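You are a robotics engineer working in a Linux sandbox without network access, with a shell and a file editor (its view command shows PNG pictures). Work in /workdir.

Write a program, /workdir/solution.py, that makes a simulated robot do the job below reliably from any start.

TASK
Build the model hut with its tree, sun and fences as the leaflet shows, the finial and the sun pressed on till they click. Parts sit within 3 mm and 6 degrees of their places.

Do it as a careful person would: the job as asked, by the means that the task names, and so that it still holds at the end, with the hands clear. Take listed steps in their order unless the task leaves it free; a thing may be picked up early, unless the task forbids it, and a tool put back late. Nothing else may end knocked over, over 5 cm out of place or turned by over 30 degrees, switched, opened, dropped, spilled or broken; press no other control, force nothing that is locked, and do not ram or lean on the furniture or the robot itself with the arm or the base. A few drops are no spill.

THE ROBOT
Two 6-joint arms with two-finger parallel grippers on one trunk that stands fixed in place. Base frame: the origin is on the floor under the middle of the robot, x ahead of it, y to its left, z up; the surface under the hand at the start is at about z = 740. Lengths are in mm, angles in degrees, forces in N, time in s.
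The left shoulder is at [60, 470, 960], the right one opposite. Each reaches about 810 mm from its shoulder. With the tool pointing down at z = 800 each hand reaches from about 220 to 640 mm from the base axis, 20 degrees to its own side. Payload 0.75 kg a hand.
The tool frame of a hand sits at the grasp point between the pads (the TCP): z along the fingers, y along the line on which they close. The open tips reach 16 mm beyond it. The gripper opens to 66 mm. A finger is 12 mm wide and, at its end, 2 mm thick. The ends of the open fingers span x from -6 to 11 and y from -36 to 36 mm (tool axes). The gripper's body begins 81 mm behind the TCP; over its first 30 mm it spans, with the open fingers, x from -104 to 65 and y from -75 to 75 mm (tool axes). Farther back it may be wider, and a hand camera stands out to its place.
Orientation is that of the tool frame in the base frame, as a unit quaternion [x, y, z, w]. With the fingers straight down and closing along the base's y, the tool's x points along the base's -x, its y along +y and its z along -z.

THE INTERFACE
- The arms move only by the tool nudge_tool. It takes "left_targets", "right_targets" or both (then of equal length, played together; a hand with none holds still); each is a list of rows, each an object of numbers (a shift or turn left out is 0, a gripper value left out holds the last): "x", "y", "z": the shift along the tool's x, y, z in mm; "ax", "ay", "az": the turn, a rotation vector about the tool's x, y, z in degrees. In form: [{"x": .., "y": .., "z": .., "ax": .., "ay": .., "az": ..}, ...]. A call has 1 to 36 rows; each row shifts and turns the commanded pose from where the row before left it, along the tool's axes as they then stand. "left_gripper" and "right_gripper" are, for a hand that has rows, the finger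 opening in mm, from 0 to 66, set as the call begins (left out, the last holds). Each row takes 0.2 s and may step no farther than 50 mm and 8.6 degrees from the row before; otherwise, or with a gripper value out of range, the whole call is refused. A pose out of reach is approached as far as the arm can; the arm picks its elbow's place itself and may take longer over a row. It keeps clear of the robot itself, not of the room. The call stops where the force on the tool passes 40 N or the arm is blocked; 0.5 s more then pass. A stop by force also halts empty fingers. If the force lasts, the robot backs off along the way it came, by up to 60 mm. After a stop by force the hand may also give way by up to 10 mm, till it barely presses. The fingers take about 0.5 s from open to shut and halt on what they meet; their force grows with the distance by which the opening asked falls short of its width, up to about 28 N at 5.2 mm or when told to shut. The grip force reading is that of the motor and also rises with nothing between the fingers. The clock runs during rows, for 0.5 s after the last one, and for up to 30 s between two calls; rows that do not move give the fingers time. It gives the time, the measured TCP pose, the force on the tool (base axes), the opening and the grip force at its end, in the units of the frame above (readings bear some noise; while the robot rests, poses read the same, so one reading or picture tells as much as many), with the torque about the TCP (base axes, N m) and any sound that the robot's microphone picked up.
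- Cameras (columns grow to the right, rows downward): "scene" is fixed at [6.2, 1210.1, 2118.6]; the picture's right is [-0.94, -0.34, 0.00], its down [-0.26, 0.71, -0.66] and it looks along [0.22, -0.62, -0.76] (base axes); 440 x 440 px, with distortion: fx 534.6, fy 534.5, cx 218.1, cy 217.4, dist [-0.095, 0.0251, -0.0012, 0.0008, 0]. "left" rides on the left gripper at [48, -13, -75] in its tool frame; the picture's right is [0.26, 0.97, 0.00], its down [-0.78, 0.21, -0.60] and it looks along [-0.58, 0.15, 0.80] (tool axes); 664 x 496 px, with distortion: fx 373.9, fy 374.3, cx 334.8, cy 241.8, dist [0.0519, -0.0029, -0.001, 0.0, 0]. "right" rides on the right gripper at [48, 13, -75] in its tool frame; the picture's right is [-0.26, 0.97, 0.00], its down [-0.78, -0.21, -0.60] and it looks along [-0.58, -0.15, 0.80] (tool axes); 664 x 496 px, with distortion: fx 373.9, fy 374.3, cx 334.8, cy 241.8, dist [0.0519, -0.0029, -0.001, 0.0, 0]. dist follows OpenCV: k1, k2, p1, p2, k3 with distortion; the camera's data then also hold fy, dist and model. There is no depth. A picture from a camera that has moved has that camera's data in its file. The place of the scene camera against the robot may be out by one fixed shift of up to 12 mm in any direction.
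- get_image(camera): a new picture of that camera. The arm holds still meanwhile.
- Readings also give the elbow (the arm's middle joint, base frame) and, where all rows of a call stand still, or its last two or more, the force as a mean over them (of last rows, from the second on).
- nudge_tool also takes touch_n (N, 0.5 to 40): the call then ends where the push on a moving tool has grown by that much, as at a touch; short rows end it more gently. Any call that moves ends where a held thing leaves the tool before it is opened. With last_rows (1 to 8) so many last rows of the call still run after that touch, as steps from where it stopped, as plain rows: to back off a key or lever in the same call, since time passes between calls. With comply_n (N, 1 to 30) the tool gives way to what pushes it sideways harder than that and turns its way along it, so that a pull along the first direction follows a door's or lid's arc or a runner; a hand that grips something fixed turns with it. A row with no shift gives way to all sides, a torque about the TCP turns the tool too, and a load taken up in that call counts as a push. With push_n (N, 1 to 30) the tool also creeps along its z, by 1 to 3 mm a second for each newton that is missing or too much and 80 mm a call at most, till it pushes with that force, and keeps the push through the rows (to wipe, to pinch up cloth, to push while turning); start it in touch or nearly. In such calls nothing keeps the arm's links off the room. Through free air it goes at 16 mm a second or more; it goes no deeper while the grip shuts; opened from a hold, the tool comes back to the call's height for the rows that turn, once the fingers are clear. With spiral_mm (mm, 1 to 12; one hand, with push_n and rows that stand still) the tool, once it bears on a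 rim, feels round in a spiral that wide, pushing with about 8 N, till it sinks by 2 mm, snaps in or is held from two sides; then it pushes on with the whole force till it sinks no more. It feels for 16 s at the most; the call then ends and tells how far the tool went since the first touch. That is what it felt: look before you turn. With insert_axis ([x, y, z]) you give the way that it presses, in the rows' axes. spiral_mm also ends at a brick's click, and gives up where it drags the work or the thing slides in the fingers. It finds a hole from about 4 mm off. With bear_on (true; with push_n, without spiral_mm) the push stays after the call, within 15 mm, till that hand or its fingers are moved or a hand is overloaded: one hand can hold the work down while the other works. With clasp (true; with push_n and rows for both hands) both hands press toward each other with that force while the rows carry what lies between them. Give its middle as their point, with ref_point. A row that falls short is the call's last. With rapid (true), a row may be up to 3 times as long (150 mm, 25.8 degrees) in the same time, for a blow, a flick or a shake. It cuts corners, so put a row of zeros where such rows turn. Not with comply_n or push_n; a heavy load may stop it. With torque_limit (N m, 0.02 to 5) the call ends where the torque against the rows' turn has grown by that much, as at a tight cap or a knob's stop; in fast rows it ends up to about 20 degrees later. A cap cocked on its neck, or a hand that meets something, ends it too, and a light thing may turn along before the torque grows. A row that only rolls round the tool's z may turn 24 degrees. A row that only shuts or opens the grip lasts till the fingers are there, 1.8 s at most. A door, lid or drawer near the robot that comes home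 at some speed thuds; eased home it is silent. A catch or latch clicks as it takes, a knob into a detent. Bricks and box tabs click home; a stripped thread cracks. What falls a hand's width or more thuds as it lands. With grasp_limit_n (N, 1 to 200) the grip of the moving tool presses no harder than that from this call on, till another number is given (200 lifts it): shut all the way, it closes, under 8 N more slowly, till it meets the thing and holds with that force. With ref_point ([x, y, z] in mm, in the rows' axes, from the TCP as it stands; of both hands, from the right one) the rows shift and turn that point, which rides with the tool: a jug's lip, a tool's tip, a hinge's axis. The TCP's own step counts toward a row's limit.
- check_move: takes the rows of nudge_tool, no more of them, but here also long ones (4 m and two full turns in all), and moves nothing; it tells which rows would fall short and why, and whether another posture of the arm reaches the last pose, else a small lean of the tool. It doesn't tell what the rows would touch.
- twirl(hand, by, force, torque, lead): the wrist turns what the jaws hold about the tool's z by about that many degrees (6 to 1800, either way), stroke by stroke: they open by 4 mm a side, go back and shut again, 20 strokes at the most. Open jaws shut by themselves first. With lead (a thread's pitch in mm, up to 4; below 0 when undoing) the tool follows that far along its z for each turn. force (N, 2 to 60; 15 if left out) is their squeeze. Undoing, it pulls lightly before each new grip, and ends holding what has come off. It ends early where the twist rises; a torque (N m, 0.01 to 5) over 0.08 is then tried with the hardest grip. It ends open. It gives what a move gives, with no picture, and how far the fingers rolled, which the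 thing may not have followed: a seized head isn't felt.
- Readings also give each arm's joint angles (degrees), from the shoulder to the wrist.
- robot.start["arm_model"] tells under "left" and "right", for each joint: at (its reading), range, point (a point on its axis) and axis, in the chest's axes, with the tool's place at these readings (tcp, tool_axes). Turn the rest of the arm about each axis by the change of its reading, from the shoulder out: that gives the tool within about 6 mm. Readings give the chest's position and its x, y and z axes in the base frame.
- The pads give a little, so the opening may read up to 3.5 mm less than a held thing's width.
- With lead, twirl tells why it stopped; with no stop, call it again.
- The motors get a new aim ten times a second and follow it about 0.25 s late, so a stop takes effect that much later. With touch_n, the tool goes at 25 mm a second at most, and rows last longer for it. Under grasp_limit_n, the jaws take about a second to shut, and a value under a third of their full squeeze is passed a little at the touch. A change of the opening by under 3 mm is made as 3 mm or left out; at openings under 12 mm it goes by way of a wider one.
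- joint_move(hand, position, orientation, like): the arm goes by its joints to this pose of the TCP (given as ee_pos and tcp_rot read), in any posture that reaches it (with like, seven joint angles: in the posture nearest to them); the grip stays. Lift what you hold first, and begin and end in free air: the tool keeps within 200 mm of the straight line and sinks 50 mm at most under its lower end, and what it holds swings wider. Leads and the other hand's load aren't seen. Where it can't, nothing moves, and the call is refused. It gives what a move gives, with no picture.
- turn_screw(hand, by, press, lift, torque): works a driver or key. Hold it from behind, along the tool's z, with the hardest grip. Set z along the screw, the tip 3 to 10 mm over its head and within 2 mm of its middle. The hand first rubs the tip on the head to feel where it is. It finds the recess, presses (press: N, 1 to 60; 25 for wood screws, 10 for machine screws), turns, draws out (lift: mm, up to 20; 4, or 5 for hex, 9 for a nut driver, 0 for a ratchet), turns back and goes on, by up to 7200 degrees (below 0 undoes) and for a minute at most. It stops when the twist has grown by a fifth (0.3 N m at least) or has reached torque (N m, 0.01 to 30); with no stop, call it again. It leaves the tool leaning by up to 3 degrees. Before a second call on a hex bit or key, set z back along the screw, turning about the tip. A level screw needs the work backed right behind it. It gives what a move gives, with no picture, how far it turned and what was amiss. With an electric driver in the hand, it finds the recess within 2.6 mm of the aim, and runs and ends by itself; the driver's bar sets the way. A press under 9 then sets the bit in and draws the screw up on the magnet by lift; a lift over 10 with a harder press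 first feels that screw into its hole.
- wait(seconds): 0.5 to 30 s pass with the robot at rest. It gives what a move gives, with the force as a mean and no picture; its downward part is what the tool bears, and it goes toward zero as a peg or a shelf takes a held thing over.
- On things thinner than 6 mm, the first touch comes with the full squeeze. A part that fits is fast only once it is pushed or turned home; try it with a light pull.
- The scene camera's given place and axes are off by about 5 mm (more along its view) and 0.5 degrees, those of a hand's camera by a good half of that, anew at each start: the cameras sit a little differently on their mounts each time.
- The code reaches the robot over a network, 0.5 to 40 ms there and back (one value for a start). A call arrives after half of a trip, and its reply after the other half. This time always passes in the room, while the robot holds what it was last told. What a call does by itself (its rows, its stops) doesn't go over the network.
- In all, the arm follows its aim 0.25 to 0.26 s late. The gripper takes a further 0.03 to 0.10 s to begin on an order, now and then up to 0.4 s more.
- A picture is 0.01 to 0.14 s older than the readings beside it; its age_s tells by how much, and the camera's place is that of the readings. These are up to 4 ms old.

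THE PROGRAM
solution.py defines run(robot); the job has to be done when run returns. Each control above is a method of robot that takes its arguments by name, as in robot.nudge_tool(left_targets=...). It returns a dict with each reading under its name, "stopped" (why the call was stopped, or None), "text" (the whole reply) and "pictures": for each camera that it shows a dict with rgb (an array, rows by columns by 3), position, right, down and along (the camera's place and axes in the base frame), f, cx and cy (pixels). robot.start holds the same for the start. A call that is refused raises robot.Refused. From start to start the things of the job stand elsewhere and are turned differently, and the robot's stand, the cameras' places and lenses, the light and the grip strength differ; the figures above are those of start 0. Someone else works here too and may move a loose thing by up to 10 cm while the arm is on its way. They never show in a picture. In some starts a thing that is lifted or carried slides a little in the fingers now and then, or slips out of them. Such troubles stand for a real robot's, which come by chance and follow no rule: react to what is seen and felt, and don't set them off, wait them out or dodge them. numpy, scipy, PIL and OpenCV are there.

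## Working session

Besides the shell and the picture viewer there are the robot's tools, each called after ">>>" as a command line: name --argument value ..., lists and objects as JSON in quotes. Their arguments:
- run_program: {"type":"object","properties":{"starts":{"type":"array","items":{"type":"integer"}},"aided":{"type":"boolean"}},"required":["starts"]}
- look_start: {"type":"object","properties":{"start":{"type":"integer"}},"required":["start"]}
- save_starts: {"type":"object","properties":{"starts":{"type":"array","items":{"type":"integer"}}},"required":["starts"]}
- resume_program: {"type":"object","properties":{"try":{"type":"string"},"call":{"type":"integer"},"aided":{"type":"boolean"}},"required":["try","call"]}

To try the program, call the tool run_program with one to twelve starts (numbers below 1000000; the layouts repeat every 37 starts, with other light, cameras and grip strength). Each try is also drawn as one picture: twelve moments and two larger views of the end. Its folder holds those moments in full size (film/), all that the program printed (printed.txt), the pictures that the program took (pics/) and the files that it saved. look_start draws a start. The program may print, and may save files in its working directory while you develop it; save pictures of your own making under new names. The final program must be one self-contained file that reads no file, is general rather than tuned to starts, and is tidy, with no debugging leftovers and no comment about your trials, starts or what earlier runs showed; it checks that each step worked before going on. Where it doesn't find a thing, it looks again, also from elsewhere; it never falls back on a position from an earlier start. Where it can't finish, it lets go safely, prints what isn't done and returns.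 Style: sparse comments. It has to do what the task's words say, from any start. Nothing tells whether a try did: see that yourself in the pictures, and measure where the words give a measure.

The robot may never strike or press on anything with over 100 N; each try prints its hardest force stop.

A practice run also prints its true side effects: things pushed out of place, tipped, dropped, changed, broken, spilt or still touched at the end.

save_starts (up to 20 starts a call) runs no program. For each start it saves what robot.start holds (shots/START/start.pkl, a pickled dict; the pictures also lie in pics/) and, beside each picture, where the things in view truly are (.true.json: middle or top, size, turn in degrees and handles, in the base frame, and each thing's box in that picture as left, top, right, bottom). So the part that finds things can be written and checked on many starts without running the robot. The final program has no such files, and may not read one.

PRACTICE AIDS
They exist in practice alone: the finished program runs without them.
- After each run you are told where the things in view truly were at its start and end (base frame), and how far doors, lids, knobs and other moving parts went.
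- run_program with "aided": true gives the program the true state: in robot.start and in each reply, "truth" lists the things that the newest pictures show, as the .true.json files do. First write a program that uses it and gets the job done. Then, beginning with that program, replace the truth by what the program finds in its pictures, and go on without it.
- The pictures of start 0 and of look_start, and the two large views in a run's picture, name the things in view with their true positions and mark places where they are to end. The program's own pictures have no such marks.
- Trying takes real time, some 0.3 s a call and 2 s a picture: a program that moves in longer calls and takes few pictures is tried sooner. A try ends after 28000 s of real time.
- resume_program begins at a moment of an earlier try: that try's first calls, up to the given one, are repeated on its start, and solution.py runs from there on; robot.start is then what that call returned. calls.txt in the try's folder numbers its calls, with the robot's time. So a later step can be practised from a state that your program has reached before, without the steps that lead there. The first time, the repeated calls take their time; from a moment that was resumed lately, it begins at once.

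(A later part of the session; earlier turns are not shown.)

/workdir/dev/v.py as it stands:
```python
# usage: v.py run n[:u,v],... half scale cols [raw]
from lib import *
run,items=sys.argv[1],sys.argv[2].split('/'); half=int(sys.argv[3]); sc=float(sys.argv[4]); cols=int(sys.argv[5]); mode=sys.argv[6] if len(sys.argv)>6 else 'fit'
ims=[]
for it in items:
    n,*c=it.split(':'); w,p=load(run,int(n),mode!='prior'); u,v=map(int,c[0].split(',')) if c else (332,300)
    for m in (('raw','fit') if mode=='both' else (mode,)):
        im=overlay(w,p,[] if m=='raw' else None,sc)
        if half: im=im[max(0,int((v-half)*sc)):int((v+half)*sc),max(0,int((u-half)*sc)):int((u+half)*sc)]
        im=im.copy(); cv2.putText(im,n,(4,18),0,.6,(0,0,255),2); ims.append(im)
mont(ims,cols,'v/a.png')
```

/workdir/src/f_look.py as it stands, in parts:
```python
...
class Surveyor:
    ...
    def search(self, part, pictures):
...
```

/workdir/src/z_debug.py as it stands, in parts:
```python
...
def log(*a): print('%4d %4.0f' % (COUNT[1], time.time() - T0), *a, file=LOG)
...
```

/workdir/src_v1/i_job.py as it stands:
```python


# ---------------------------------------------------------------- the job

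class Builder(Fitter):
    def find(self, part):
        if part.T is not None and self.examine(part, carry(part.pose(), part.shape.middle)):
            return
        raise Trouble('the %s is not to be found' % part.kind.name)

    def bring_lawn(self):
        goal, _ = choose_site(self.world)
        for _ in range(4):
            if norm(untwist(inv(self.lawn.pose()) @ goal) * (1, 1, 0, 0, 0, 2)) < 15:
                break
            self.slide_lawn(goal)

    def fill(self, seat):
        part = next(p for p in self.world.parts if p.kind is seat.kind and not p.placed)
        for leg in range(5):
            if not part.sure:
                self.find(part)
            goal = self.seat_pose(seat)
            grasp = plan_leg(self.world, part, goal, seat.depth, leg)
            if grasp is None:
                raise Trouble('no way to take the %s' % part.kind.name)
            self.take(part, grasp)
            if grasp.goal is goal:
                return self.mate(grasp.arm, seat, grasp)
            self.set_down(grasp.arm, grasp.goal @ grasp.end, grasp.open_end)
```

```bash
cd /workdir; awk '$1>=868 && $1<=1030' runs/049_start107/log.txt | grep -v "   pic\|    at \|lead" | cut -c1-170; awk '$1>=885 && $1<=905' runs/049_start107/log.txt | grep  "   pic\|    at \|lead" | cut -c1-130; python dev/v.py 049_start107 189/190/191/192/193/194 0 0.9 3 fit
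```

```text
 875 2270  closed 4.8 26.2 [-0.66  0.    0.39  0.   -0.12 -0.  ]
 877 2274  held 4.8 [-0.72 -0.08 -0.09 -0.45 -1.31  0.16]
 884 2305  sight 0.84 hold [  2.1    0.31 -38.32] rel [ 1.13  1.27 35.21 11.93  5.77 -0.04] seat [0. 0. 0.] pic 188
 895 2332  sight 0.71 hold [  5.4   -0.22 -36.39] rel [ 2.    0.17  4.31 -0.98 -9.07 -0.23] seat [0. 0. 0.] pic 190
 900 2361  sight 0.70 hold [  5.06  -0.27 -36.47] rel [-2.33 -0.53  4.5   0.16  0.31  0.81] seat [0. 0. 0.] pic 192
 905 2385  sight 0.69 hold [  5.67  -0.29 -36.23] rel [-1.8  -0.5   5.3  -0.11 -0.68  0.84] seat [0. 0. 0.] pic 194
 905 2385  ENTER fen False [ 1. -1.] [ 5 12] [-1.8  -0.5   5.3  -0.11 -0.68  0.84]
 905 2385 TROUBLE no room for the hand | entries < mate < fill pic 194
 905 2385    CHECKPOINT trouble1 call 905
 906 2397 SURVEY 2 pic 195
 927 2445 PUT AWAY fence
 937 2463     lower True [ 0.68 -0.24  0.85] [2.8, 0.6, 12.7]
 940 2467  set down
 940 2467 SURVEY 3 pic 203
 975 2526    CHECKPOINT seat18 call 975
 975 2526 TAKE fence left cost 1.5 lean 0 [-25.5   0.   35. ] 6 22 22 from [443.5 389.5 757.9] yaw 0 tilt 0.2 to [256.  98. 756.] pic 214
 985 2545  closed 4.8 25.8 [ 0.78 -0.    0.15 -0.    0.25  0.  ]
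 987 2550  held 4.8 [-1.33  0.18 -0.02  0.35 -0.61  0.13]
 993 2581  sight 0.81 hold [ 24.38   0.14 -40.48] rel [-1.88  1.08 34.03 12.08  6.17  0.31] seat [0. 0. 0.] pic 217
 999 2612  sight 0.77 hold [ 24.41   0.11 -40.43] rel [ 0.69  0.53  0.63  0.02  0.07 -0.15] seat [0. 0. 0.] pic 219
 999 2612  ENTER fen True [ 1. -1.] [ 5 12] [ 0.69  0.53  0.63  0.02  0.07 -0.15]
1003 2627 GAUGE fence 0.78 [-0.11  0.24 -0.16 -0.27  0.23  0.01] misfit 0.13 pic 221
1011 2648 MEASURE finial [2.41 0.05] [ 2.49 -0.32] [2.45 0.1 ] [2.62 0.01] pic 223
1020 2664  closed 22.5 26.0 [ 0.69 -0.01  0.81  0.    0.09  0.2 ]
1020 2664  SHOVE left [0.42 3.26 0.75]
1024 2677  shoved [ 0.6  -0.72 -1.2 ]
 885 2307     at [-1.16  1.17 17.22 11.84  5.18  0.29] err [ 0.49 -0.28 -1.09] F [-0.1, -1.2, 3.3]
 886 2308     at [-1.46  1.7  19.1  12.13  4.77 -0.25] err [0.2  0.25 0.79] F [1.8, -5.7, -4.8]
 887 2309     at [-0.99  2.98 15.33 12.19  4.7   0.25] err [0.67 1.52 0.03] F [-1.9, 2.4, 1.5]
 888 2311     at [-0.46  1.08 15.12 12.04  4.86  0.07] err [ 1.19 -0.37 -0.18] F [0.1, 2.8, 0.2]
 889 2312     at [-3.32  1.71 14.45 11.96  5.26 -0.1 ] err [-1.67  0.26 -0.86] F [1.6, -7.5, -3.5]
 890 2313     at [-0.81  1.83 16.88 11.85  4.69  0.05] err [0.84 0.38 1.57] F [0.4, 0.5, -4.2]
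 891 2314     at [-0.71  2.35 15.21 11.94  4.77  0.22] err [ 0.94  0.9  -0.1 ] F [1.5, -1.1, 4.0]
 892 2324     at [-1.96  0.18  3.99  0.28  0.34 -0.15] err [-3.26  1.48  0.99] F [-4.5, 11.5, 7.0]
 893 2327     at [-2.17  0.58  2.02  0.19  0.24 -0.08] err [-2.17  0.58  3.03] F [-3.0, 9.9, 13.8]
 895 2329    pic 189 r law:90 tra:100 fen:55 pos:95 dw:96
 895 2329    pic 190 l law:98 tra:100 fen:31
 895 2329    pic 189 rE law:87 tra:100 fen:53 pos:91 dw:96
 895 2330    pic 190 lE law:98 tra:100 fen:39
 895 2330    pic 189 r law:89 tra:100 fen:51 pos:92 dw:96
 895 2330    pic 190 l law:100 tra:100 fen:74
 895 2330    pic 189 rE law:89 tra:100 fen:51 pos:92 dw:96
 895 2331    pic 190 lE law:100 tra:100 fen:91
 895 2331    pic 189 r law:89 tra:100 fen:62 pos:93 dw:95
 895 2331    pic 190 l law:100 tra:100 fen:56
 895 2332    pic 189 rE law:92 tra:100 fen:74 pos:92 dw:96
 895 2332    pic 190 lE law:94 tra:100 fen:24
 896 2349     at [-2.72 -0.2   4.78  0.04  0.77  0.83] err [-4.01 -0.96  1.46] F [-7.7, 12.8, 12.7]
 900 2357    pic 191 r law:86 tra:95 fen:64 pos:95 dw:85
 900 2357    pic 192 l law:92 fen:76
 900 2358    pic 191 rE law:88 tra:95 fen:63 pos:95 dw:82
 900 2358    pic 192 lE law:70 fen:72
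 900 2358    pic 191 r law:85 tra:95 fen:61 pos:95 dw:85
 900 2359    pic 192 l law:62 fen:82
 900 2359    pic 191 rE law:85 tra:95 fen:61 pos:95 dw:85
 900 2360    pic 192 lE law:61 fen:86
 900 2360    pic 191 r law:84 tra:95 fen:69 pos:95 dw:85
 900 2361    pic 192 l law:54 fen:30
 900 2361    pic 191 rE law:83 tra:95 fen:66 pos:95 dw:85
 900 2361    pic 192 lE law:55 fen:87
 901 2375     at [-2.84 -0.12  4.58  0.    0.38  0.75] err [-4.13 -0.88  1.07] F [-8.4, 13.6, 17.0]
 905 2382    pic 193 r law:82 tra:100 fen:55 pos:94 dw:93
 905 2382    pic 194 l law:89 fen:83
 905 2383    pic 193 rE law:80 tra:100 fen:55 pos:91 dw:93
 905 2383    pic 194 lE law:94 fen:83
 905 2383    pic 193 r law:82 tra:100 fen:62 pos:94 dw:91
 905 2383    pic 194 l law:95 fen:80
 905 2384    pic 193 rE law:82 tra:100 fen:62 pos:94 dw:91
 905 2384    pic 194 lE law:94 fen:87
 905 2384    pic 193 r law:84 tra:100 fen:60 pos:94 dw:91
 905 2385    pic 194 l law:91 fen:52
 905 2385    pic 193 rE law:84 tra:100 fen:59 pos:94 dw:91
 905 2385    pic 194 lE law:81 fen:59
```

View /workdir/v/a.png

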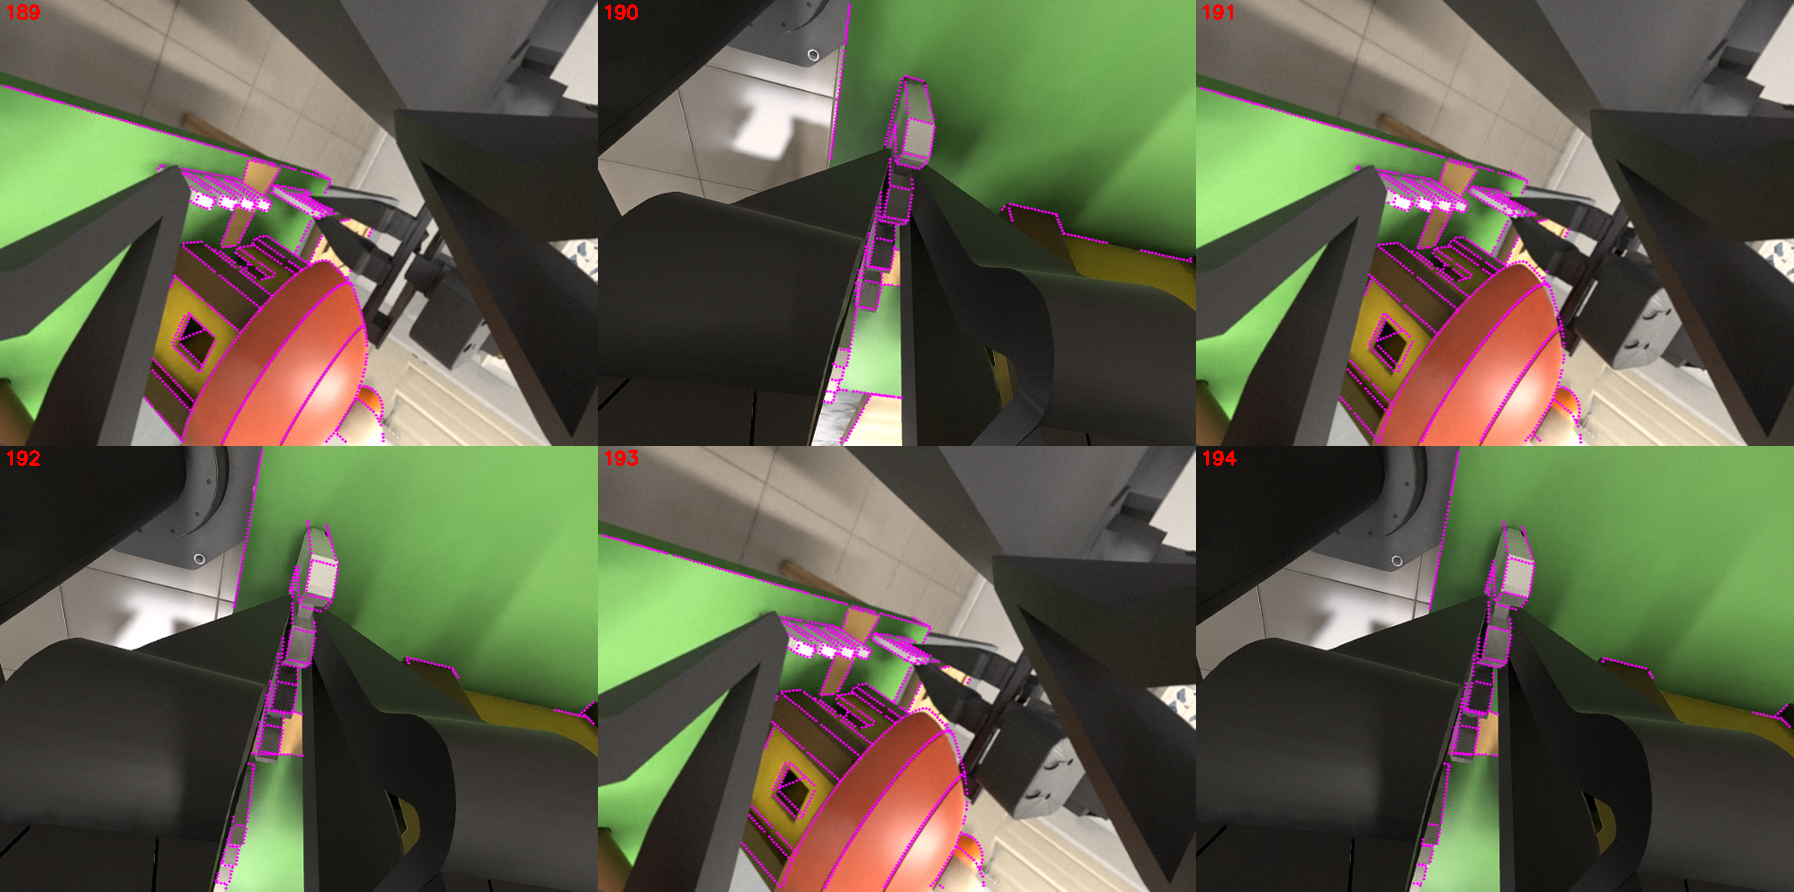

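```bash
cd /workdir; cat > dev/a_tmp.py <<'E'
import re,glob,numpy as np
np.set_printoptions(precision=1,suppress=True,linewidth=200)
def vec(s): return np.array(s.split(),float)
rows={'fen':[],'pos':[]}
for run in sorted(glob.glob('/workdir/runs/0[34]*/log.txt')):
    ats=[];sights=[]
    for l in open(run):
        if '    at ' in l:
            m=re.findall(r'\[(.*?)\]',l); ats.append((vec(m[0]),vec(m[1]),len(sights)))
        elif ' sight 0' in l or ' sight 1' in l:
            m=re.findall(r'\[(.*?)\]',l); sights.append(vec(m[1]))
            if sights[-1][2]>22: sights=[];ats=[]
        elif ' ENTER ' in l:
            m=re.search(r'ENTER (\S+) (True|False) \[(.*?)\] \[(.*?)\] \[(.*?)\]',l)
            if m[1] in rows and ats:
                way=vec(m[3]); k=next((i for i,a in enumerate(ats) if np.abs(a[0][3:5]).max()<2.5),None)
                if k: rows[m[1]].append((m[2]=='True',run.split('/')[-2],ats[k-1][1][:2]*way,ats[k][0][:2]*way,ats[k][0][2],sights[0]*np.r_[way,1,-way[1],way[0],1] if sights else None))
            ats=[];sights=[]
for k,v in rows.items():
    ok=[r for r in v if r[0]]; print(k,len(ok),'ok: ready err',np.percentile([r[2] for r in ok],[5,50,95],axis=0).T,'end',np.percentile([r[3] for r in ok],[5,50,95],axis=0).T)
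    for r in [r for r in v if not r[0]][-30:]: print('  ',r[1],'ready',r[2],'end',r[3],'%.1f'%r[4],'seen',r[5])
E
python dev/a_tmp.py
```

```text
fen 142 ok: ready err [[-1.   0.   1.2]
 [-1.3  0.   1.1]] end [[-1.4  0.   1.8]
 [-0.9  0.2  1.6]]
   041_start74 ready [ 0.1 -0.4] end [ 2.3 -2. ] 10.5 seen [ 0.7 -1.5 10.3 -0.3  0.1 -0.2]
   041_start74 ready [0.5 0.1] end [ 2.2 -1.8] 10.4 seen [ 1.2 -2.  10.4  0.5  0.2  0. ]
   041_start75 ready [ 0.3 -0.1] end [ 2.4 -2.4] 10.3 seen [ 2.5 -1.7 10.7  0.1  0.5  0.1]
   041_start77 ready [ 0.5 -1.4] end [ 1.7 -1.6] 11.0 seen [ 0.9 -0.8  9.8  0.3 -0.1  0. ]
   041_start78 ready [0.7 0.7] end [ 2. -1.] 10.1 seen [ 0.8 -2.3  9.9 -0.1 -0.6 -0.2]
   041_start79 ready [-2.1 -0.9] end [-1.   0.8] 9.2 seen [ 1.9  3.3 12.4 -6.4 -4.1  0.1]
   041_start79 ready [-0.3  0.3] end [ 4.9 -0.6] 10.4 seen [ 2.5 -1.2 11.2  0.7  1.9 -0. ]
   041_start79 ready [-0.4 -0.5] end [ 2.2 -3.3] 9.5 seen [ 2.3 -3.5 10.1  0.3 -0.5  0.2]
   041_start81 ready [-0.3 -0.5] end [ 3.1 -1.1] 9.7 seen [ 2.1 -2.   9.8 -0.1 -0.6 -0.3]
   043_start77 ready [ 0.4 -0.3] end [ 1.8 -3.2] 10.5 seen [ 1.  -2.  10.7  0.5 -0.1 -0.2]
   043_start86 ready [-0.2  0.1] end [ 4.2 -1. ] 9.6 seen [ 3.4 -1.8  9.6  0.5 -0.6  0. ]
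   043_start90 ready [-0.7  0.2] end [ 3.2 -2.4] 10.3 seen [ 2.5 -2.6 10.7  0.1 -1.3  0.3]
   047_start90 ready [-0.2 -0. ] end [ 2.1 -2.9] 9.8 seen [ 2.6 -3.1 10.2  0.3 -1.2 -0.1]
   047_start90 ready [ 0.1 -0.6] end [-1.9 -1.4] 10.2 seen [-1.8 -1.7  9.9  0.4  0.3  0.3]
   047_start90 ready [ 0.5 -0.1] end [-2.6  0.9] 9.4 seen [-2.8  0.7  9.2 -0.1  1.  -0.4]
   047_start92 ready [-0.4 -0.4] end [ 3.  -3.2] 9.6 seen [ 1.7 -3.4 10.7  0.2 -0.7 -0.1]
   047_start94 ready [-0.4  0. ] end [-0.8  0.8] 6.4 seen [ 0.8  0.6  3.8  0.  -5.9  0.1]
   047_start94 ready [-0.5 -0.7] end [ 2.2 -1.8] 10.4 seen [ 1.  -3.  10.7  0.5 -0.1  0.1]
   047_start94 ready [ 0.8 -0.8] end [ 1.9 -2.7] 10.8 seen [ 1.  -4.1 10.8  1.  -0.2  0.4]
   047_start97 ready [0.4 0. ] end [ 0.1 -0.3] 7.0 seen [-5.1  0.   5.9  0.   8.7 -0.2]
   047_start97 ready [ 0.2 -0.1] end [1.5 0.2] 5.3 seen [ 3.2  0.3  2.2 -1.8 -3.3  0.1]
   047_start99 ready [2. 0.] end [ 2.6 -2.1] 10.6 seen [ 1.8 -1.8 10.9  0.3 -0.8  0. ]
   047_start99 ready [0.1 0.1] end [-3.6  4.8] 10.3 seen [-3.2  3.3 10.6 -0.8  0.8 -0.3]
   049_start101 ready [-0.6  0.3] end [ 2.  -2.4] 10.4 seen [ 1.3 -2.2 10.7  0.2  0.1  0.2]
   049_start101 ready [-0.1  0.2] end [ 1.8 -2.9] 10.3 seen [ 1.4 -2.7 10.4  0.3  0.   0.1]
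   049_start106 ready [-0.1 -0.1] end [ 3.1 -1.9] 10.3 seen [ 2.5 -2.  11.   0.5 -0.4 -0.1]
   049_start106 ready [ 1.5 -0.5] end [ 3.5 -1.5] 10.2 seen [ 2.8 -2.3 10.8  0.4 -0.6 -0.2]
   049_start106 ready [2.7 0.3] end [ 1.4 -1.3] 10.1 seen [ 3.3 -2.3  9.8  0.1 -0.9 -0.2]
   049_start107 ready [ 0.9 -0.9] end [-2.  -0.2] 4.0 seen [ 2.  -0.2  4.3 -1.  -9.1 -0.2]
   049_start108 ready [ 0.9 -0.2] end [ 0.3 -0.1] 2.9 seen [  5.1  -0.7   5.7   0.1 -10.1  -0. ]
pos 296 ok: ready err [[-0.9  0.   1. ]
 [-1.   0.   0.9]] end [[-0.9  0.3  1.3]
 [-0.8  0.5  1.6]]
   037_start21 ready [0.8 0.6] end [-4.1  2.1] 12.5 seen [-0.5  0.6 10.7 -0.4 -0.1 -0.4]
   037_start44 ready [-0.2 -0.3] end [-2.5  2.6] 13.0 seen [-2.2  1.  12.2 -0.2  0.   0.3]
   037_start58 ready [-0.  -0.3] end [-1.7  0.6] 11.9 seen [-0.4  0.8 11.2  1.  -0.3  0.3]
   037_start7 ready [-0.1  0.3] end [ 1.6 -2.2] 12.4 seen [ 1.2 -3.2 12.5 -0.   0.5  0. ]
   037_start7 ready [-0.3 -0.8] end [-1.5  2.8] 12.7 seen [-2.7  1.5 12.2  0.7  0.6  0.1]
   039_start47 ready [-0.   0.1] end [ 3.5 -2.3] 11.8 seen [ 0.6 -2.8 12.1  1.   2.3 -0. ]
   039_start51 ready [ 0.2 -0. ] end [ 1.6 -1.3] 12.0 seen [ 1.  -2.6 12.3  0.5 -0.2  0.2]
   039_start54 ready [-0.1  0.9] end [-1.5  1.9] 12.1 seen [-2.8  1.1 11.9  0.4  0.4  0. ]
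   039_start54 ready [0.1 0.1] end [ 0.6 -1.1] 11.9 seen [ 0.7 -2.4 11.9  0.9 -0.3  0. ]
   039_start55 ready [-1.   0.9] end [ 1.6 -1.3] 12.2 seen [ 1.6 -2.  12.   0.2 -0.  -0. ]
   040_start45 ready [-2.6 -0. ] end [-2.4  2.6] 12.1 seen [-1.6  1.1 12.   1.4  0.3  0.1]
   041_start79 ready [-0.1  0.4] end [-2.1  0.9] 12.6 seen [-2.1  2.  12.1 -0.1  0.3 -0.3]
   041_start79 ready [ 0.3 -0.3] end [ 0.7 -1.9] 11.9 seen [ 1.4 -2.8 11.9  0.9 -0.  -0.1]
   041_start81 ready [-0.3  0.9] end [ 2.3 -1.8] 12.0 seen [-0.2 -2.2 12.1  0.5  0.5  0. ]
   041_start81 ready [ 0.6 -0. ] end [-2.8  3.2] 12.7 seen [-2.3 -0.1 12.3  0.6 -0.2 -0.8]
   041_start84 ready [-0.5 -0.3] end [ 2.3 -2.1] 11.6 seen [ 0.9 -2.9 12.   1.3  1.4  0.3]
   043_start89 ready [ 0.3 -0.1] end [ 0.3 -0.1] 11.1 seen [-0.7 -0.8 10.9 -0.3 -0.1 -0. ]
   043_start90 ready [-0.  -0.2] end [-2.9  0.5] 12.1 seen [-3.3  2.2 11.9 -0.2  0.4 -0.4]
   047_start100 ready [ 1.9 -2.7] end [-3.3  2.2] 11.9 seen [-4.4  1.3 11.8 -0.1  0.8 -0.3]
   047_start90 ready [-0.  -0.3] end [-2.7  1.2] 12.3 seen [-3.1  2.2 12.  -0.1  0.2 -0. ]
   047_start90 ready [1.5 0.3] end [-2.5  1.2] 12.5 seen [-2.3  0.5 12.1  0.3  0.4 -0.1]
   047_start90 ready [-0.3  0.5] end [-1.1  1.9] 12.2 seen [-0.7  0.7 11.   0.5 -0.3  0. ]
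   047_start92 ready [-0.3  0. ] end [-1.3  2.5] 12.5 seen [-2.6  1.4 12.  -0.5  0.4 -0.3]
   047_start93 ready [-0.4 -0.2] end [ 2.  -3.2] 11.9 seen [ 1.6 -3.8 12.1  0.7  0.1 -0.2]
   047_start93 ready [ 1.  -0.6] end [0.1 4.8] 12.1 seen [-1.2  3.4 12.  -0.6  0.3  0.2]
   047_start94 ready [-0.1  0.4] end [-2.6  2.5] 12.2 seen [-1.7  1.4 12.  -0.3  0.7 -0.1]
   047_start99 ready [-0.1 -1. ] end [-0.9  1.5] 11.5 seen [-0.7  1.2 11.5  1.2  0.2  0. ]
   049_start102 ready [-0.   0.8] end [ 2.2 -1.3] 11.7 seen [-2.1  0.3 11.7  0.5  3.4 -0.3]
   049_start103 ready [-0.4 -0. ] end [-2.   3.2] 12.5 seen [-2.5  1.8 12.3  1.6  0.2  0.6]
   049_start106 ready [1.3 0.5] end [-1.7  2.9] 13.4 seen [-2.2  1.9 12.3 -0.4  0.6 -0.6]
```

```bash
cd /workdir; ls; wc -l src/*.py; cat dev/b.sh dev/final.sh; cat src/h_mate.py
```

```text
__pycache__
dev
final_031.py
final_038.py
pics
runs
shots
solution.py
src
src_bak_026
src_bak_030
src_bak_039
src_bak_041
src_bak_047
src_v1
start0
v
   237 src/a_geom.py
   135 src/b_parts.py
   272 src/c_arm.py
   499 src/d_vision.py
   177 src/d_weigh.py
   209 src/e_plan.py
   160 src/e_site.py
   223 src/f_look.py
   177 src/g_hand.py
   276 src/h_mate.py
   101 src/i_job.py
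     0 src/t_all.py
    27 src/t_exp.py
    41 src/t_ins.py
    32 src/t_insp.py
    23 src/t_micro.py
     1 src/t_res.py
    33 src/t_survey.py
   130 src/z_debug.py
  2753 total
#!/bin/sh
cd /workdir; cat src/[a-s]_*.py src/z_debug.py src/$1 > solution.py; python -m py_compile solution.py && echo built
#!/bin/sh
cd /workdir; python - <<'PY'
import glob
open('solution.py','w').write('\n\n\n'.join(open(f).read().strip('\n') for f in sorted(glob.glob('src/[a-s]_*.py')))+'\n')
PY
python -m py_compile solution.py && python -c "import solution" && echo final built; wc solution.py


# ---------------------------------------------------------------- putting parts in

# The way in: share of the tilt, the leading corner's distance from the seat's wall, and its height over the mouth.
HOVER, READY = (1, 1.8, 22), (1, 1.8, 2)
ENTRY = np.array([READY, (1, 1.8, -4), (1, -1.8, -4.5), (1, -1.8, -5), (0, -1.3, -7)])
ENTRY_ROWS = (5, 5, 1, 9)


class Entry:
    """The poses of a part on its way into a seat, tipped so that one corner goes first and finds the seat's wall."""

    def __init__(self, seat, spin, bearing, scale=1.0, aside=(0, 0)):
        self.seat, self.spin, self.aside = seat, spin, np.r_[aside, 0]
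        way = rz(bearing)[:2, 0]
        self.way = np.sign(way) if seat.kind.turns else way
        self.tilt = scale * seat.tilt

    def pose(self, goal, share, inward, height):
        corner = np.r_[self.way * self.seat.half, self.seat.kind.shape.points[:, 2].min()]
        shift = np.r_[self.way * (self.tilt > 0) * (inward if self.seat.over_peg else -inward), self.seat.depth + height]
        x, y = share * self.way * self.tilt
        return goal @ frame(corner + shift + self.aside, rot((-y, x, 0))) @ frame(-corner) @ self.spin


def play(kind):
    """How far a part may sit off its seat; a fence may be left with one end on the rim."""
    return np.array([0.35, 0.1, 0.35, 0.2, 0.6, 0.3]) if kind is FENCE else 0.5 * SETTLED


def astride(part, R):
    """The tool pose that sets the two fingertips astride a part's top."""
    top = carry(part.pose(), (0, 0, part.shape.points[:, 2].max() - 1.8))
    return frame(top - R @ (3.5 - np.clip(16 * R[2, 0], -4.5, 4.5), 0, FINGER_TIP), R)


class Fitter(Handler):
    """Puts held parts into their seats."""

    def __init__(self, robot):
        super().__init__(robot)
        self.shoved = []

    def entries(self, arm, seat, spin):
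        """The ways in that the hand has room for, the easiest first."""
        part, goal, options = arm.held, self.world.seat_pose(seat), []
        obstacles = Obstacles(self.world, arm, [part], alone=True)
        for scale in (1, 0.5, 0):
            for bearing in range(45, 405, 90 if seat.kind.turns else 45) if scale and seat.tilt.any() else (45,):
                entry = Entry(seat, spin, bearing, scale)
                tools = [entry.pose(goal, *stage) @ inv(part.T) for stage in (HOVER, ENTRY[3], (0, 0, 3 - seat.depth))]
                if all(arm.joints(T) is not None for T in tools):
                    room = min(obstacles.gap(moved(T, hand_balls(arm.gap, 1)), 8) for T in tools)
                    if room > 0.5:
                        options.append((min(30, max(strain(arm, T) for T in tools[:2])) + 3 / room + 4 * (1 - scale), entry))
        if not options:
            raise Trouble('no room for the hand')
        options.sort(key=lambda o: o[0])
        return [entry for cost, entry in options if cost < options[0][0] + 1.8]

    def post_observer(self, arm, part, seat, tools):
        """Brings the other hand's camera to where it sees the part and its seat from the side."""
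        goal = self.world.seat_pose(seat)
        target = carry(goal, (0, 0, seat.depth + 10))
        own = unit(carry(arm.pose(), arm.mount[:3, 3]) - target)
        facing = goal[:3, 1] * (part.kind.turns == 2)

        def wish(way):
            square = abs(way @ facing)
            return 3 * (way @ own) ** 2 + 4 * (way[2] - 0.45) ** 2 + 6 * max(0, square - 0.8, facing.any() * 0.4 - square)

        reserved = [arm.balls(arm.joints(T))[::3] + (0, 0, 0, 15) for T in tools if arm.joints(T) is not None]
        watched = [part, *self.world.carriers(seat)]
        for distance in (170, 220, 280):
            q = viewpoint(self.world, arm.other, target, distance + 0.4 * part.shape.radius, wish, watched, reserved)
            if self.reaches(arm.other, q):
                break

    def height(self, part, seat):
        return carry(inv(self.world.seat_pose(seat)), part.pose()[:3, 3])[2]

    def enter(self, arm, seat, entry):
        """One try at the seat; tells whether the part went down."""
        part, goal = arm.held, self.world.seat_pose(seat)

        def tool(*stage):
            return entry.pose(goal, *stage) @ inv(part.T)

        self.settle(arm, tool(1, 1.8, 5), 0.6, 2)
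        self.settle(arm, tool(*READY), 0.5 if entry.tilt.all() else 0.25, 5)
        stages = np.vstack([np.linspace(a, b, n + 1)[1:] for (a, b), n in zip(itertools.pairwise(ENTRY), ENTRY_ROWS)])
        stages = stages if entry.tilt.any() else stages[:ENTRY_ROWS[0]]
        self.checked(arm, arm.trace([tool(*stage) for stage in stages], lead=0, rest=1))
        self.sink(arm, seat, entry.spin)
        if part.kind is FENCE and self.height(part, seat) < 3:  # With one end on the rim it turns in the fingers unfelt.
            self.see_held(arm, [self.picture(arm.other)], seat)
        return self.height(part, seat) < (6 if seat.clicks else 3)

    def sink(self, arm, seat, spin):
        """Slides the held part down its seat; where it sticks, looks how it sits and wriggles it."""
        part, grooved, aim, force = arm.held, len(seat.on) == 2, np.inf, 0

        def tool(height):
            mouth = self.world.seat_pose(seat)
            bottom = self.lawn.pose() @ seat.T if grooved else mouth
            return raised(blend(bottom, mouth, np.clip(height / seat.depth, 0, 1)), height) @ spin @ inv(part.T)

        for _ in range(18):
            height = self.height(part, seat)
            if height > max(1.2, aim + 3) or grooved and height > seat.depth - 12:
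                self.see_held(arm, [self.picture(arm.other)], seat)
                height = self.height(part, seat)
            force = force + 5 if height > aim + 2.6 else 0
            if height < 1.2 or force > 10 or force and height > seat.depth - (6 if grooved else 1.5):
                break
            if force:
                aim, lead = height - 4, arm.lead_for(-force * UP)
                wriggle = [frame(step) @ tool(height - 1) for step in level(circle(1.5, n=6), 0)]
                self.checked(arm, arm.trace(wriggle, lead=lead, rest=1))
                arm.ease(lead)
            else:
                aim = max(height - (5 if height > seat.depth - 8 else 11), -1.5)
                self.checked(arm, arm.trace([tool(h) for h in np.linspace(height, aim, 6)[1:]], lead=0, rest=1))

    def mate(self, arm, seat, grasp):
        part, world = arm.held, self.world
        for attempt in range(3 if part.kind is SUN else 8):  # The sun can roll in the fingers unseen.
            entries = self.entries(arm, seat, grasp.end)
            entry, goal = entries[attempt % len(entries)], world.seat_pose(seat)
            tools = [entry.pose(goal, *stage) @ inv(part.T) for stage in (HOVER, READY, (0, 0, -seat.depth))]
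            if attempt:
                self.checked(arm, arm.line(raised(arm.pose(), seat.depth + 12 - self.height(part, seat)), step=6))
                arm.catch_up()
                self.settle(arm, tools[0], 2, 1)
            else:
                self.travel(arm, arm.joints(tools[0]))
                self.post_observer(arm, part, seat, tools + [other.pose(goal, *HOVER) @ inv(part.T) for other in entries[1:]])
            side_view = [self.picture(arm.other)]
            if self.see_held(arm, side_view, seat) < 0.4:
                raise Trouble('the %s does not sit in the fingers as it should' % part.kind.name)
            for carrier in world.carriers(seat) if attempt and seat.over_peg else ():
                if not self.confirm(carrier, side_view):
                    carrier.sure = False
                    raise Trouble('the %s is not where it was' % carrier.kind.name)
            entry.aside = np.r_[(attempt >= 2) * 0.35 * math.sqrt(attempt) * rz(137.5 * attempt + 175)[:2, 0], 0]
            if self.enter(arm, seat, entry):
                break
        else:
            raise Trouble('the %s does not go in' % part.kind.name)
        place = world.seat_pose(seat) @ grasp.end
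        world.put(part, raised(place, seat.clicks), SETTLED, self.lawn)
        self.let_go(arm, grasp.open_end, clear_height(part.shape, place, arm.pose()))
        support = self.gauge(arm, part, seat)
        part.sure = support >= part.kind.seen
        if not self.adopt(seat) or part.kind.turns and support < CLEARLY and not self.recheck(seat):
            raise Trouble('the %s does not sit right' % part.kind.name)

    def gauge(self, arm, part, seat):
        pictures = [self.picture(arm.other), self.picture(arm)]
        return self.refit(pictures, part, play(part.kind) + seat.clicks * np.array([0.6, 0.6, 1, 0, 0, 0]), None, seat)

    def adopt(self, seat):
        """Counts a seat as filled if a part is known to sit in it."""
        world = self.world
        for part in world.loose():
            wanted = part.kind is seat.kind and part.sure and seat not in world.filled
            if wanted and part.misfit(world.seat_pose(seat)) < 1 + seat.clicks:
                world.filled[seat] = part
                if part.parent is not self.lawn:
                    world.put(part, part.pose(), SETTLED, self.lawn)
        return seat in world.filled

    def recheck(self, seat):
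        """Finds the pose of a seated part afresh; tells whether the seat still counts as filled."""
        part = self.world.filled[seat]
        self.examine(part, part.middle())
        del self.world.filled[seat]
        part.sure = True
        return self.adopt(seat)

    def press_pose(self, part, opening):
        """The arm and the tool pose for pressing a part, as near to upright as may be."""
        options = []
        for arm in self.arms:
            obstacles = Obstacles(self.world, arm, [part], alone=True)
            for yaw, lean in itertools.product(range(-90, 91, 30), range(-60, 61, 5)):
                T = astride(part, rz(heading(part.middle() - arm.shoulder) + yaw) @ ry(lean) @ DOWN)
                cost = strain(arm, raised(T, 22)) + (lean / 12) ** 2 + abs(yaw) / 90
                if cost < np.inf and obstacles.gap(moved(raised(T, -5), hand_balls(opening))) > 2:
                    options.append((cost, arm, T))
        if not options:
            raise Trouble('no way to press the %s' % part.kind.name)
        return min(options, key=lambda o: o[0])[1:]

    def press(self, arm, T, firmness):
        """Pushes straight down from T, harder and harder, and steers against any drift to the side."""
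        self.settle(arm, raised(T, 7))
        self.checked(arm, arm.line(T, step=2, lead=0))
        sideways = np.zeros(3)
        for force in range(6, 70, 4):
            lead = arm.lead_for(sideways - force * UP)
            done = arm.trace([T] * 2, lead=lead, rest=2)
            miss = (T - arm.pose())[:3, 3]
            sideways += miss * (1, 1, 0)
            if not done or arm.reply[arm.side + '_force'][2] > firmness or norm(miss) > 8:
                break
        arm.follow([arm.q], lead=lead / 2)
        for _ in range(2):
            if arm.line(raised(T, 22), step=5, rest=1):
                break

    def lock(self, seat):
        """Presses a part till it is seen to have snapped down."""
        part = self.world.filled[seat]
        opening = 0.6 * part.kind.holds[0][2] - 8.5
        for firmness in (24, 28, 32):
            arm, T = self.press_pose(part, opening)
            self.travel(arm, arm.joints(raised(T, 22)), opening)
            self.post_observer(arm, part, seat, [T])
            self.gauge(arm, part, seat)
            before = self.height(part, seat)
            self.press(arm, astride(part, T[:3, :3]), firmness)
            if self.gauge(arm, part, seat) < part.kind.seen:
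                raise Trouble('the %s is gone from its seat' % part.kind.name)
            after = self.height(part, seat)
            if after < max(0.3, min(before - 0.6, 1)) or after < 1.6 and 0.8 < before - after < 1.6:
                return True
        return False

    def measure(self, seat):
        part = self.world.filled[seat]
        place = carry(self.lawn.pose(), seat.T[:3, 3] * (1, 1, 0.7) + 20 * UP)
        toward = 1.5 * self.lawn.pose()[:3, 1] * (part.kind is FENCE)
        pictures = self.views(self.nearest_arm(place), place, 260, 2, [part, *self.world.neighbours(seat)], toward)
        support = self.refit(pictures, part, play(part.kind), None, seat) if pictures else 1
        doubtful = part.kind.turns and (support < CLEARLY or self.height(part, seat) > 1.5)
        if not (self.recheck(seat) if doubtful else support >= part.kind.seen):
            raise Trouble('the %s does not sit right' % part.kind.name)

    def shove(self, arm, T):
        """Brings the gripping tool to T against friction."""
        force = -1.5 * UP
        for _ in range(9):
            lead = arm.lead_for(force)
            self.checked(arm, arm.line(T, step=1.5, lead=lead, rest=1))
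            miss = (T - arm.pose())[:3, 3] * (1, 1, 0)
            if norm(miss) < 0.7:
                break
            force = force + 0.35 * min(norm(miss), 3) * unit(miss)
        arm.ease(lead)

    def lean(self, seat):
        """The turn about its foot that would stand the stack at a seat upright, or None if it is nearly so."""
        foot = self.lawn.pose() @ frame((*seat.T[:2, 3], -6))
        middles = carry(inv(foot), [self.world.filled[other].middle() for other in self.world.stack(seat)])
        mean = middles[:, 2] @ middles / middles[:, 2].sum()
        return foot @ turn(swing(mean, UP)) @ inv(foot) if norm(middles[:, :2]).max() > 1.7 and norm(mean[:2]) > 1.2 else None

    def straighten(self, seat):
        """Measures the stack at a seat; if it leans, grips its top and stands it upright."""
        world = self.world
        seats = world.stack(seat)
        *below, top = map(world.filled.get, seats)
        while True:
            self.measure(seats[-1])
            upright = self.lean(seat)
            grasp = self.shoved.count(top) < 4 and upright is not None and plan_move(world, top, top.pose(), top.pose())
            if not grasp:
                return
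            self.shoved.append(top)
            arm, hold = grasp.arm, self.close_on(top, grasp, below)
            self.shove(arm, upright @ top.pose() @ inv(hold))
            for part in (*below, top):
                world.put(part, upright @ part.pose(), 2 * SETTLED, self.lawn)
            self.let_go(arm, grasp.open_start, clear_height(top.shape, top.pose(), arm.pose()))
```

```bash
cd /workdir; cat src/i_job.py
```

```text
# ---------------------------------------------------------------- the job

class Builder(Fitter):
    def __init__(self, robot):
        super().__init__(robot)
        self.slides_left, self.locked = 5, {}

    def bring_lawn(self):
        """Slides the lawn to where every seat is in reach."""
        goal = choose_site(self.world)
        while self.slides_left and slide_length(self.lawn.pose(), goal) > 15:
            self.slides_left -= 1
            self.slide_lawn(goal)
        self.slides_left = 0

    def fill(self, seat):
        world = self.world
        self.locked.pop(seat, None)
        part = min((p for p in world.loose() if p.kind is seat.kind), key=lambda p: (not p.sure, p.parent is not None))
        for leg in range(5):
            if part.T is None or (part.kind is SUN or not part.sure) and not self.examine(part, part.middle()):
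                raise Trouble('the %s is not to be seen' % part.kind.name)
            goal = world.seat_pose(seat)
            grasp = plan_leg(world, part, goal, seat.depth, leg)
            if grasp is None:
                if self.uncover(part):
                    continue
                part.sure = False
                raise Trouble('no way to take the %s' % part.kind.name)
            self.take(part, grasp)
            if grasp.goal is goal:
                return self.mate(grasp.arm, seat, grasp)
            self.set_down(grasp.arm, grasp.goal @ grasp.end, grasp.open_end)
        raise Trouble('the %s cannot be brought to its seat' % part.kind.name)

    def build(self):
        world = self.world
        for arm in self.arms:
            self.withdraw(arm)
        self.survey()
        for arm in self.arms:
            if arm.held:
                self.park(arm.other)
                self.put_away(arm)
                self.survey()
        if not world.filled and self.slides_left:
            self.bring_lawn()
        for seat in SEATS:
            if not self.adopt(seat):
                self.fill(seat)
            if seat.clicks and seat not in self.locked:
                self.locked[seat] = self.lock(seat)
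            if not seat.kind.turns and self.lean(seat) is not None:
                self.straighten(seat)
        self.inspect()

    def inspect(self):
        for seat in SEATS:
            if seat.kind is FENCE:
                self.measure(seat)
            elif seat.kind in (FINIAL, SMALL_CROWN, SUN):
                self.straighten(seat)

    def finish(self):
        for arm in self.arms:
            try:
                self.withdraw(arm)
                if arm.held:
                    self.reaches(arm, arm.joints(raised(self.world.trays[arm.side].pose(), 220) @ turn(DOWN)))
                    arm.send([raised(arm.command, -300)], touch_n=12)
                    self.world.put(arm.held, arm.held.pose(), LOOSE)
                    self.let_go(arm, min(66, arm.gap + 12), 50)
                self.park(arm)
            except (Trouble, self.robot.Refused) as trouble:
                print('The %s hand stays where it is: %s.' % (arm.side, trouble))

    def report(self):
        world, faults = self.world, []
        for seat in SEATS:
            if seat not in world.filled:
                faults.append('a %s is not in place' % seat.kind.name)
            elif world.filled[seat].misfit(self.lawn.pose() @ seat.T) > 1:
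                faults.append('a %s sits askew' % seat.kind.name)
            elif seat.clicks and not self.locked.get(seat):
                faults.append('the %s was not seen to click' % seat.kind.name)
        print('Not done: %s.' % '; '.join(faults) if faults else 'The model is built.')


def run(robot):
    builder, setbacks = Builder(robot), []
    while len(setbacks) < 20 and setbacks.count(len(builder.world.filled)) < 6:
        try:
            builder.build()
            break
        except Exception as trouble:
            print('Looking again: %s.' % trouble)
            setbacks.append(len(builder.world.filled))
    builder.finish()
    builder.report()
```

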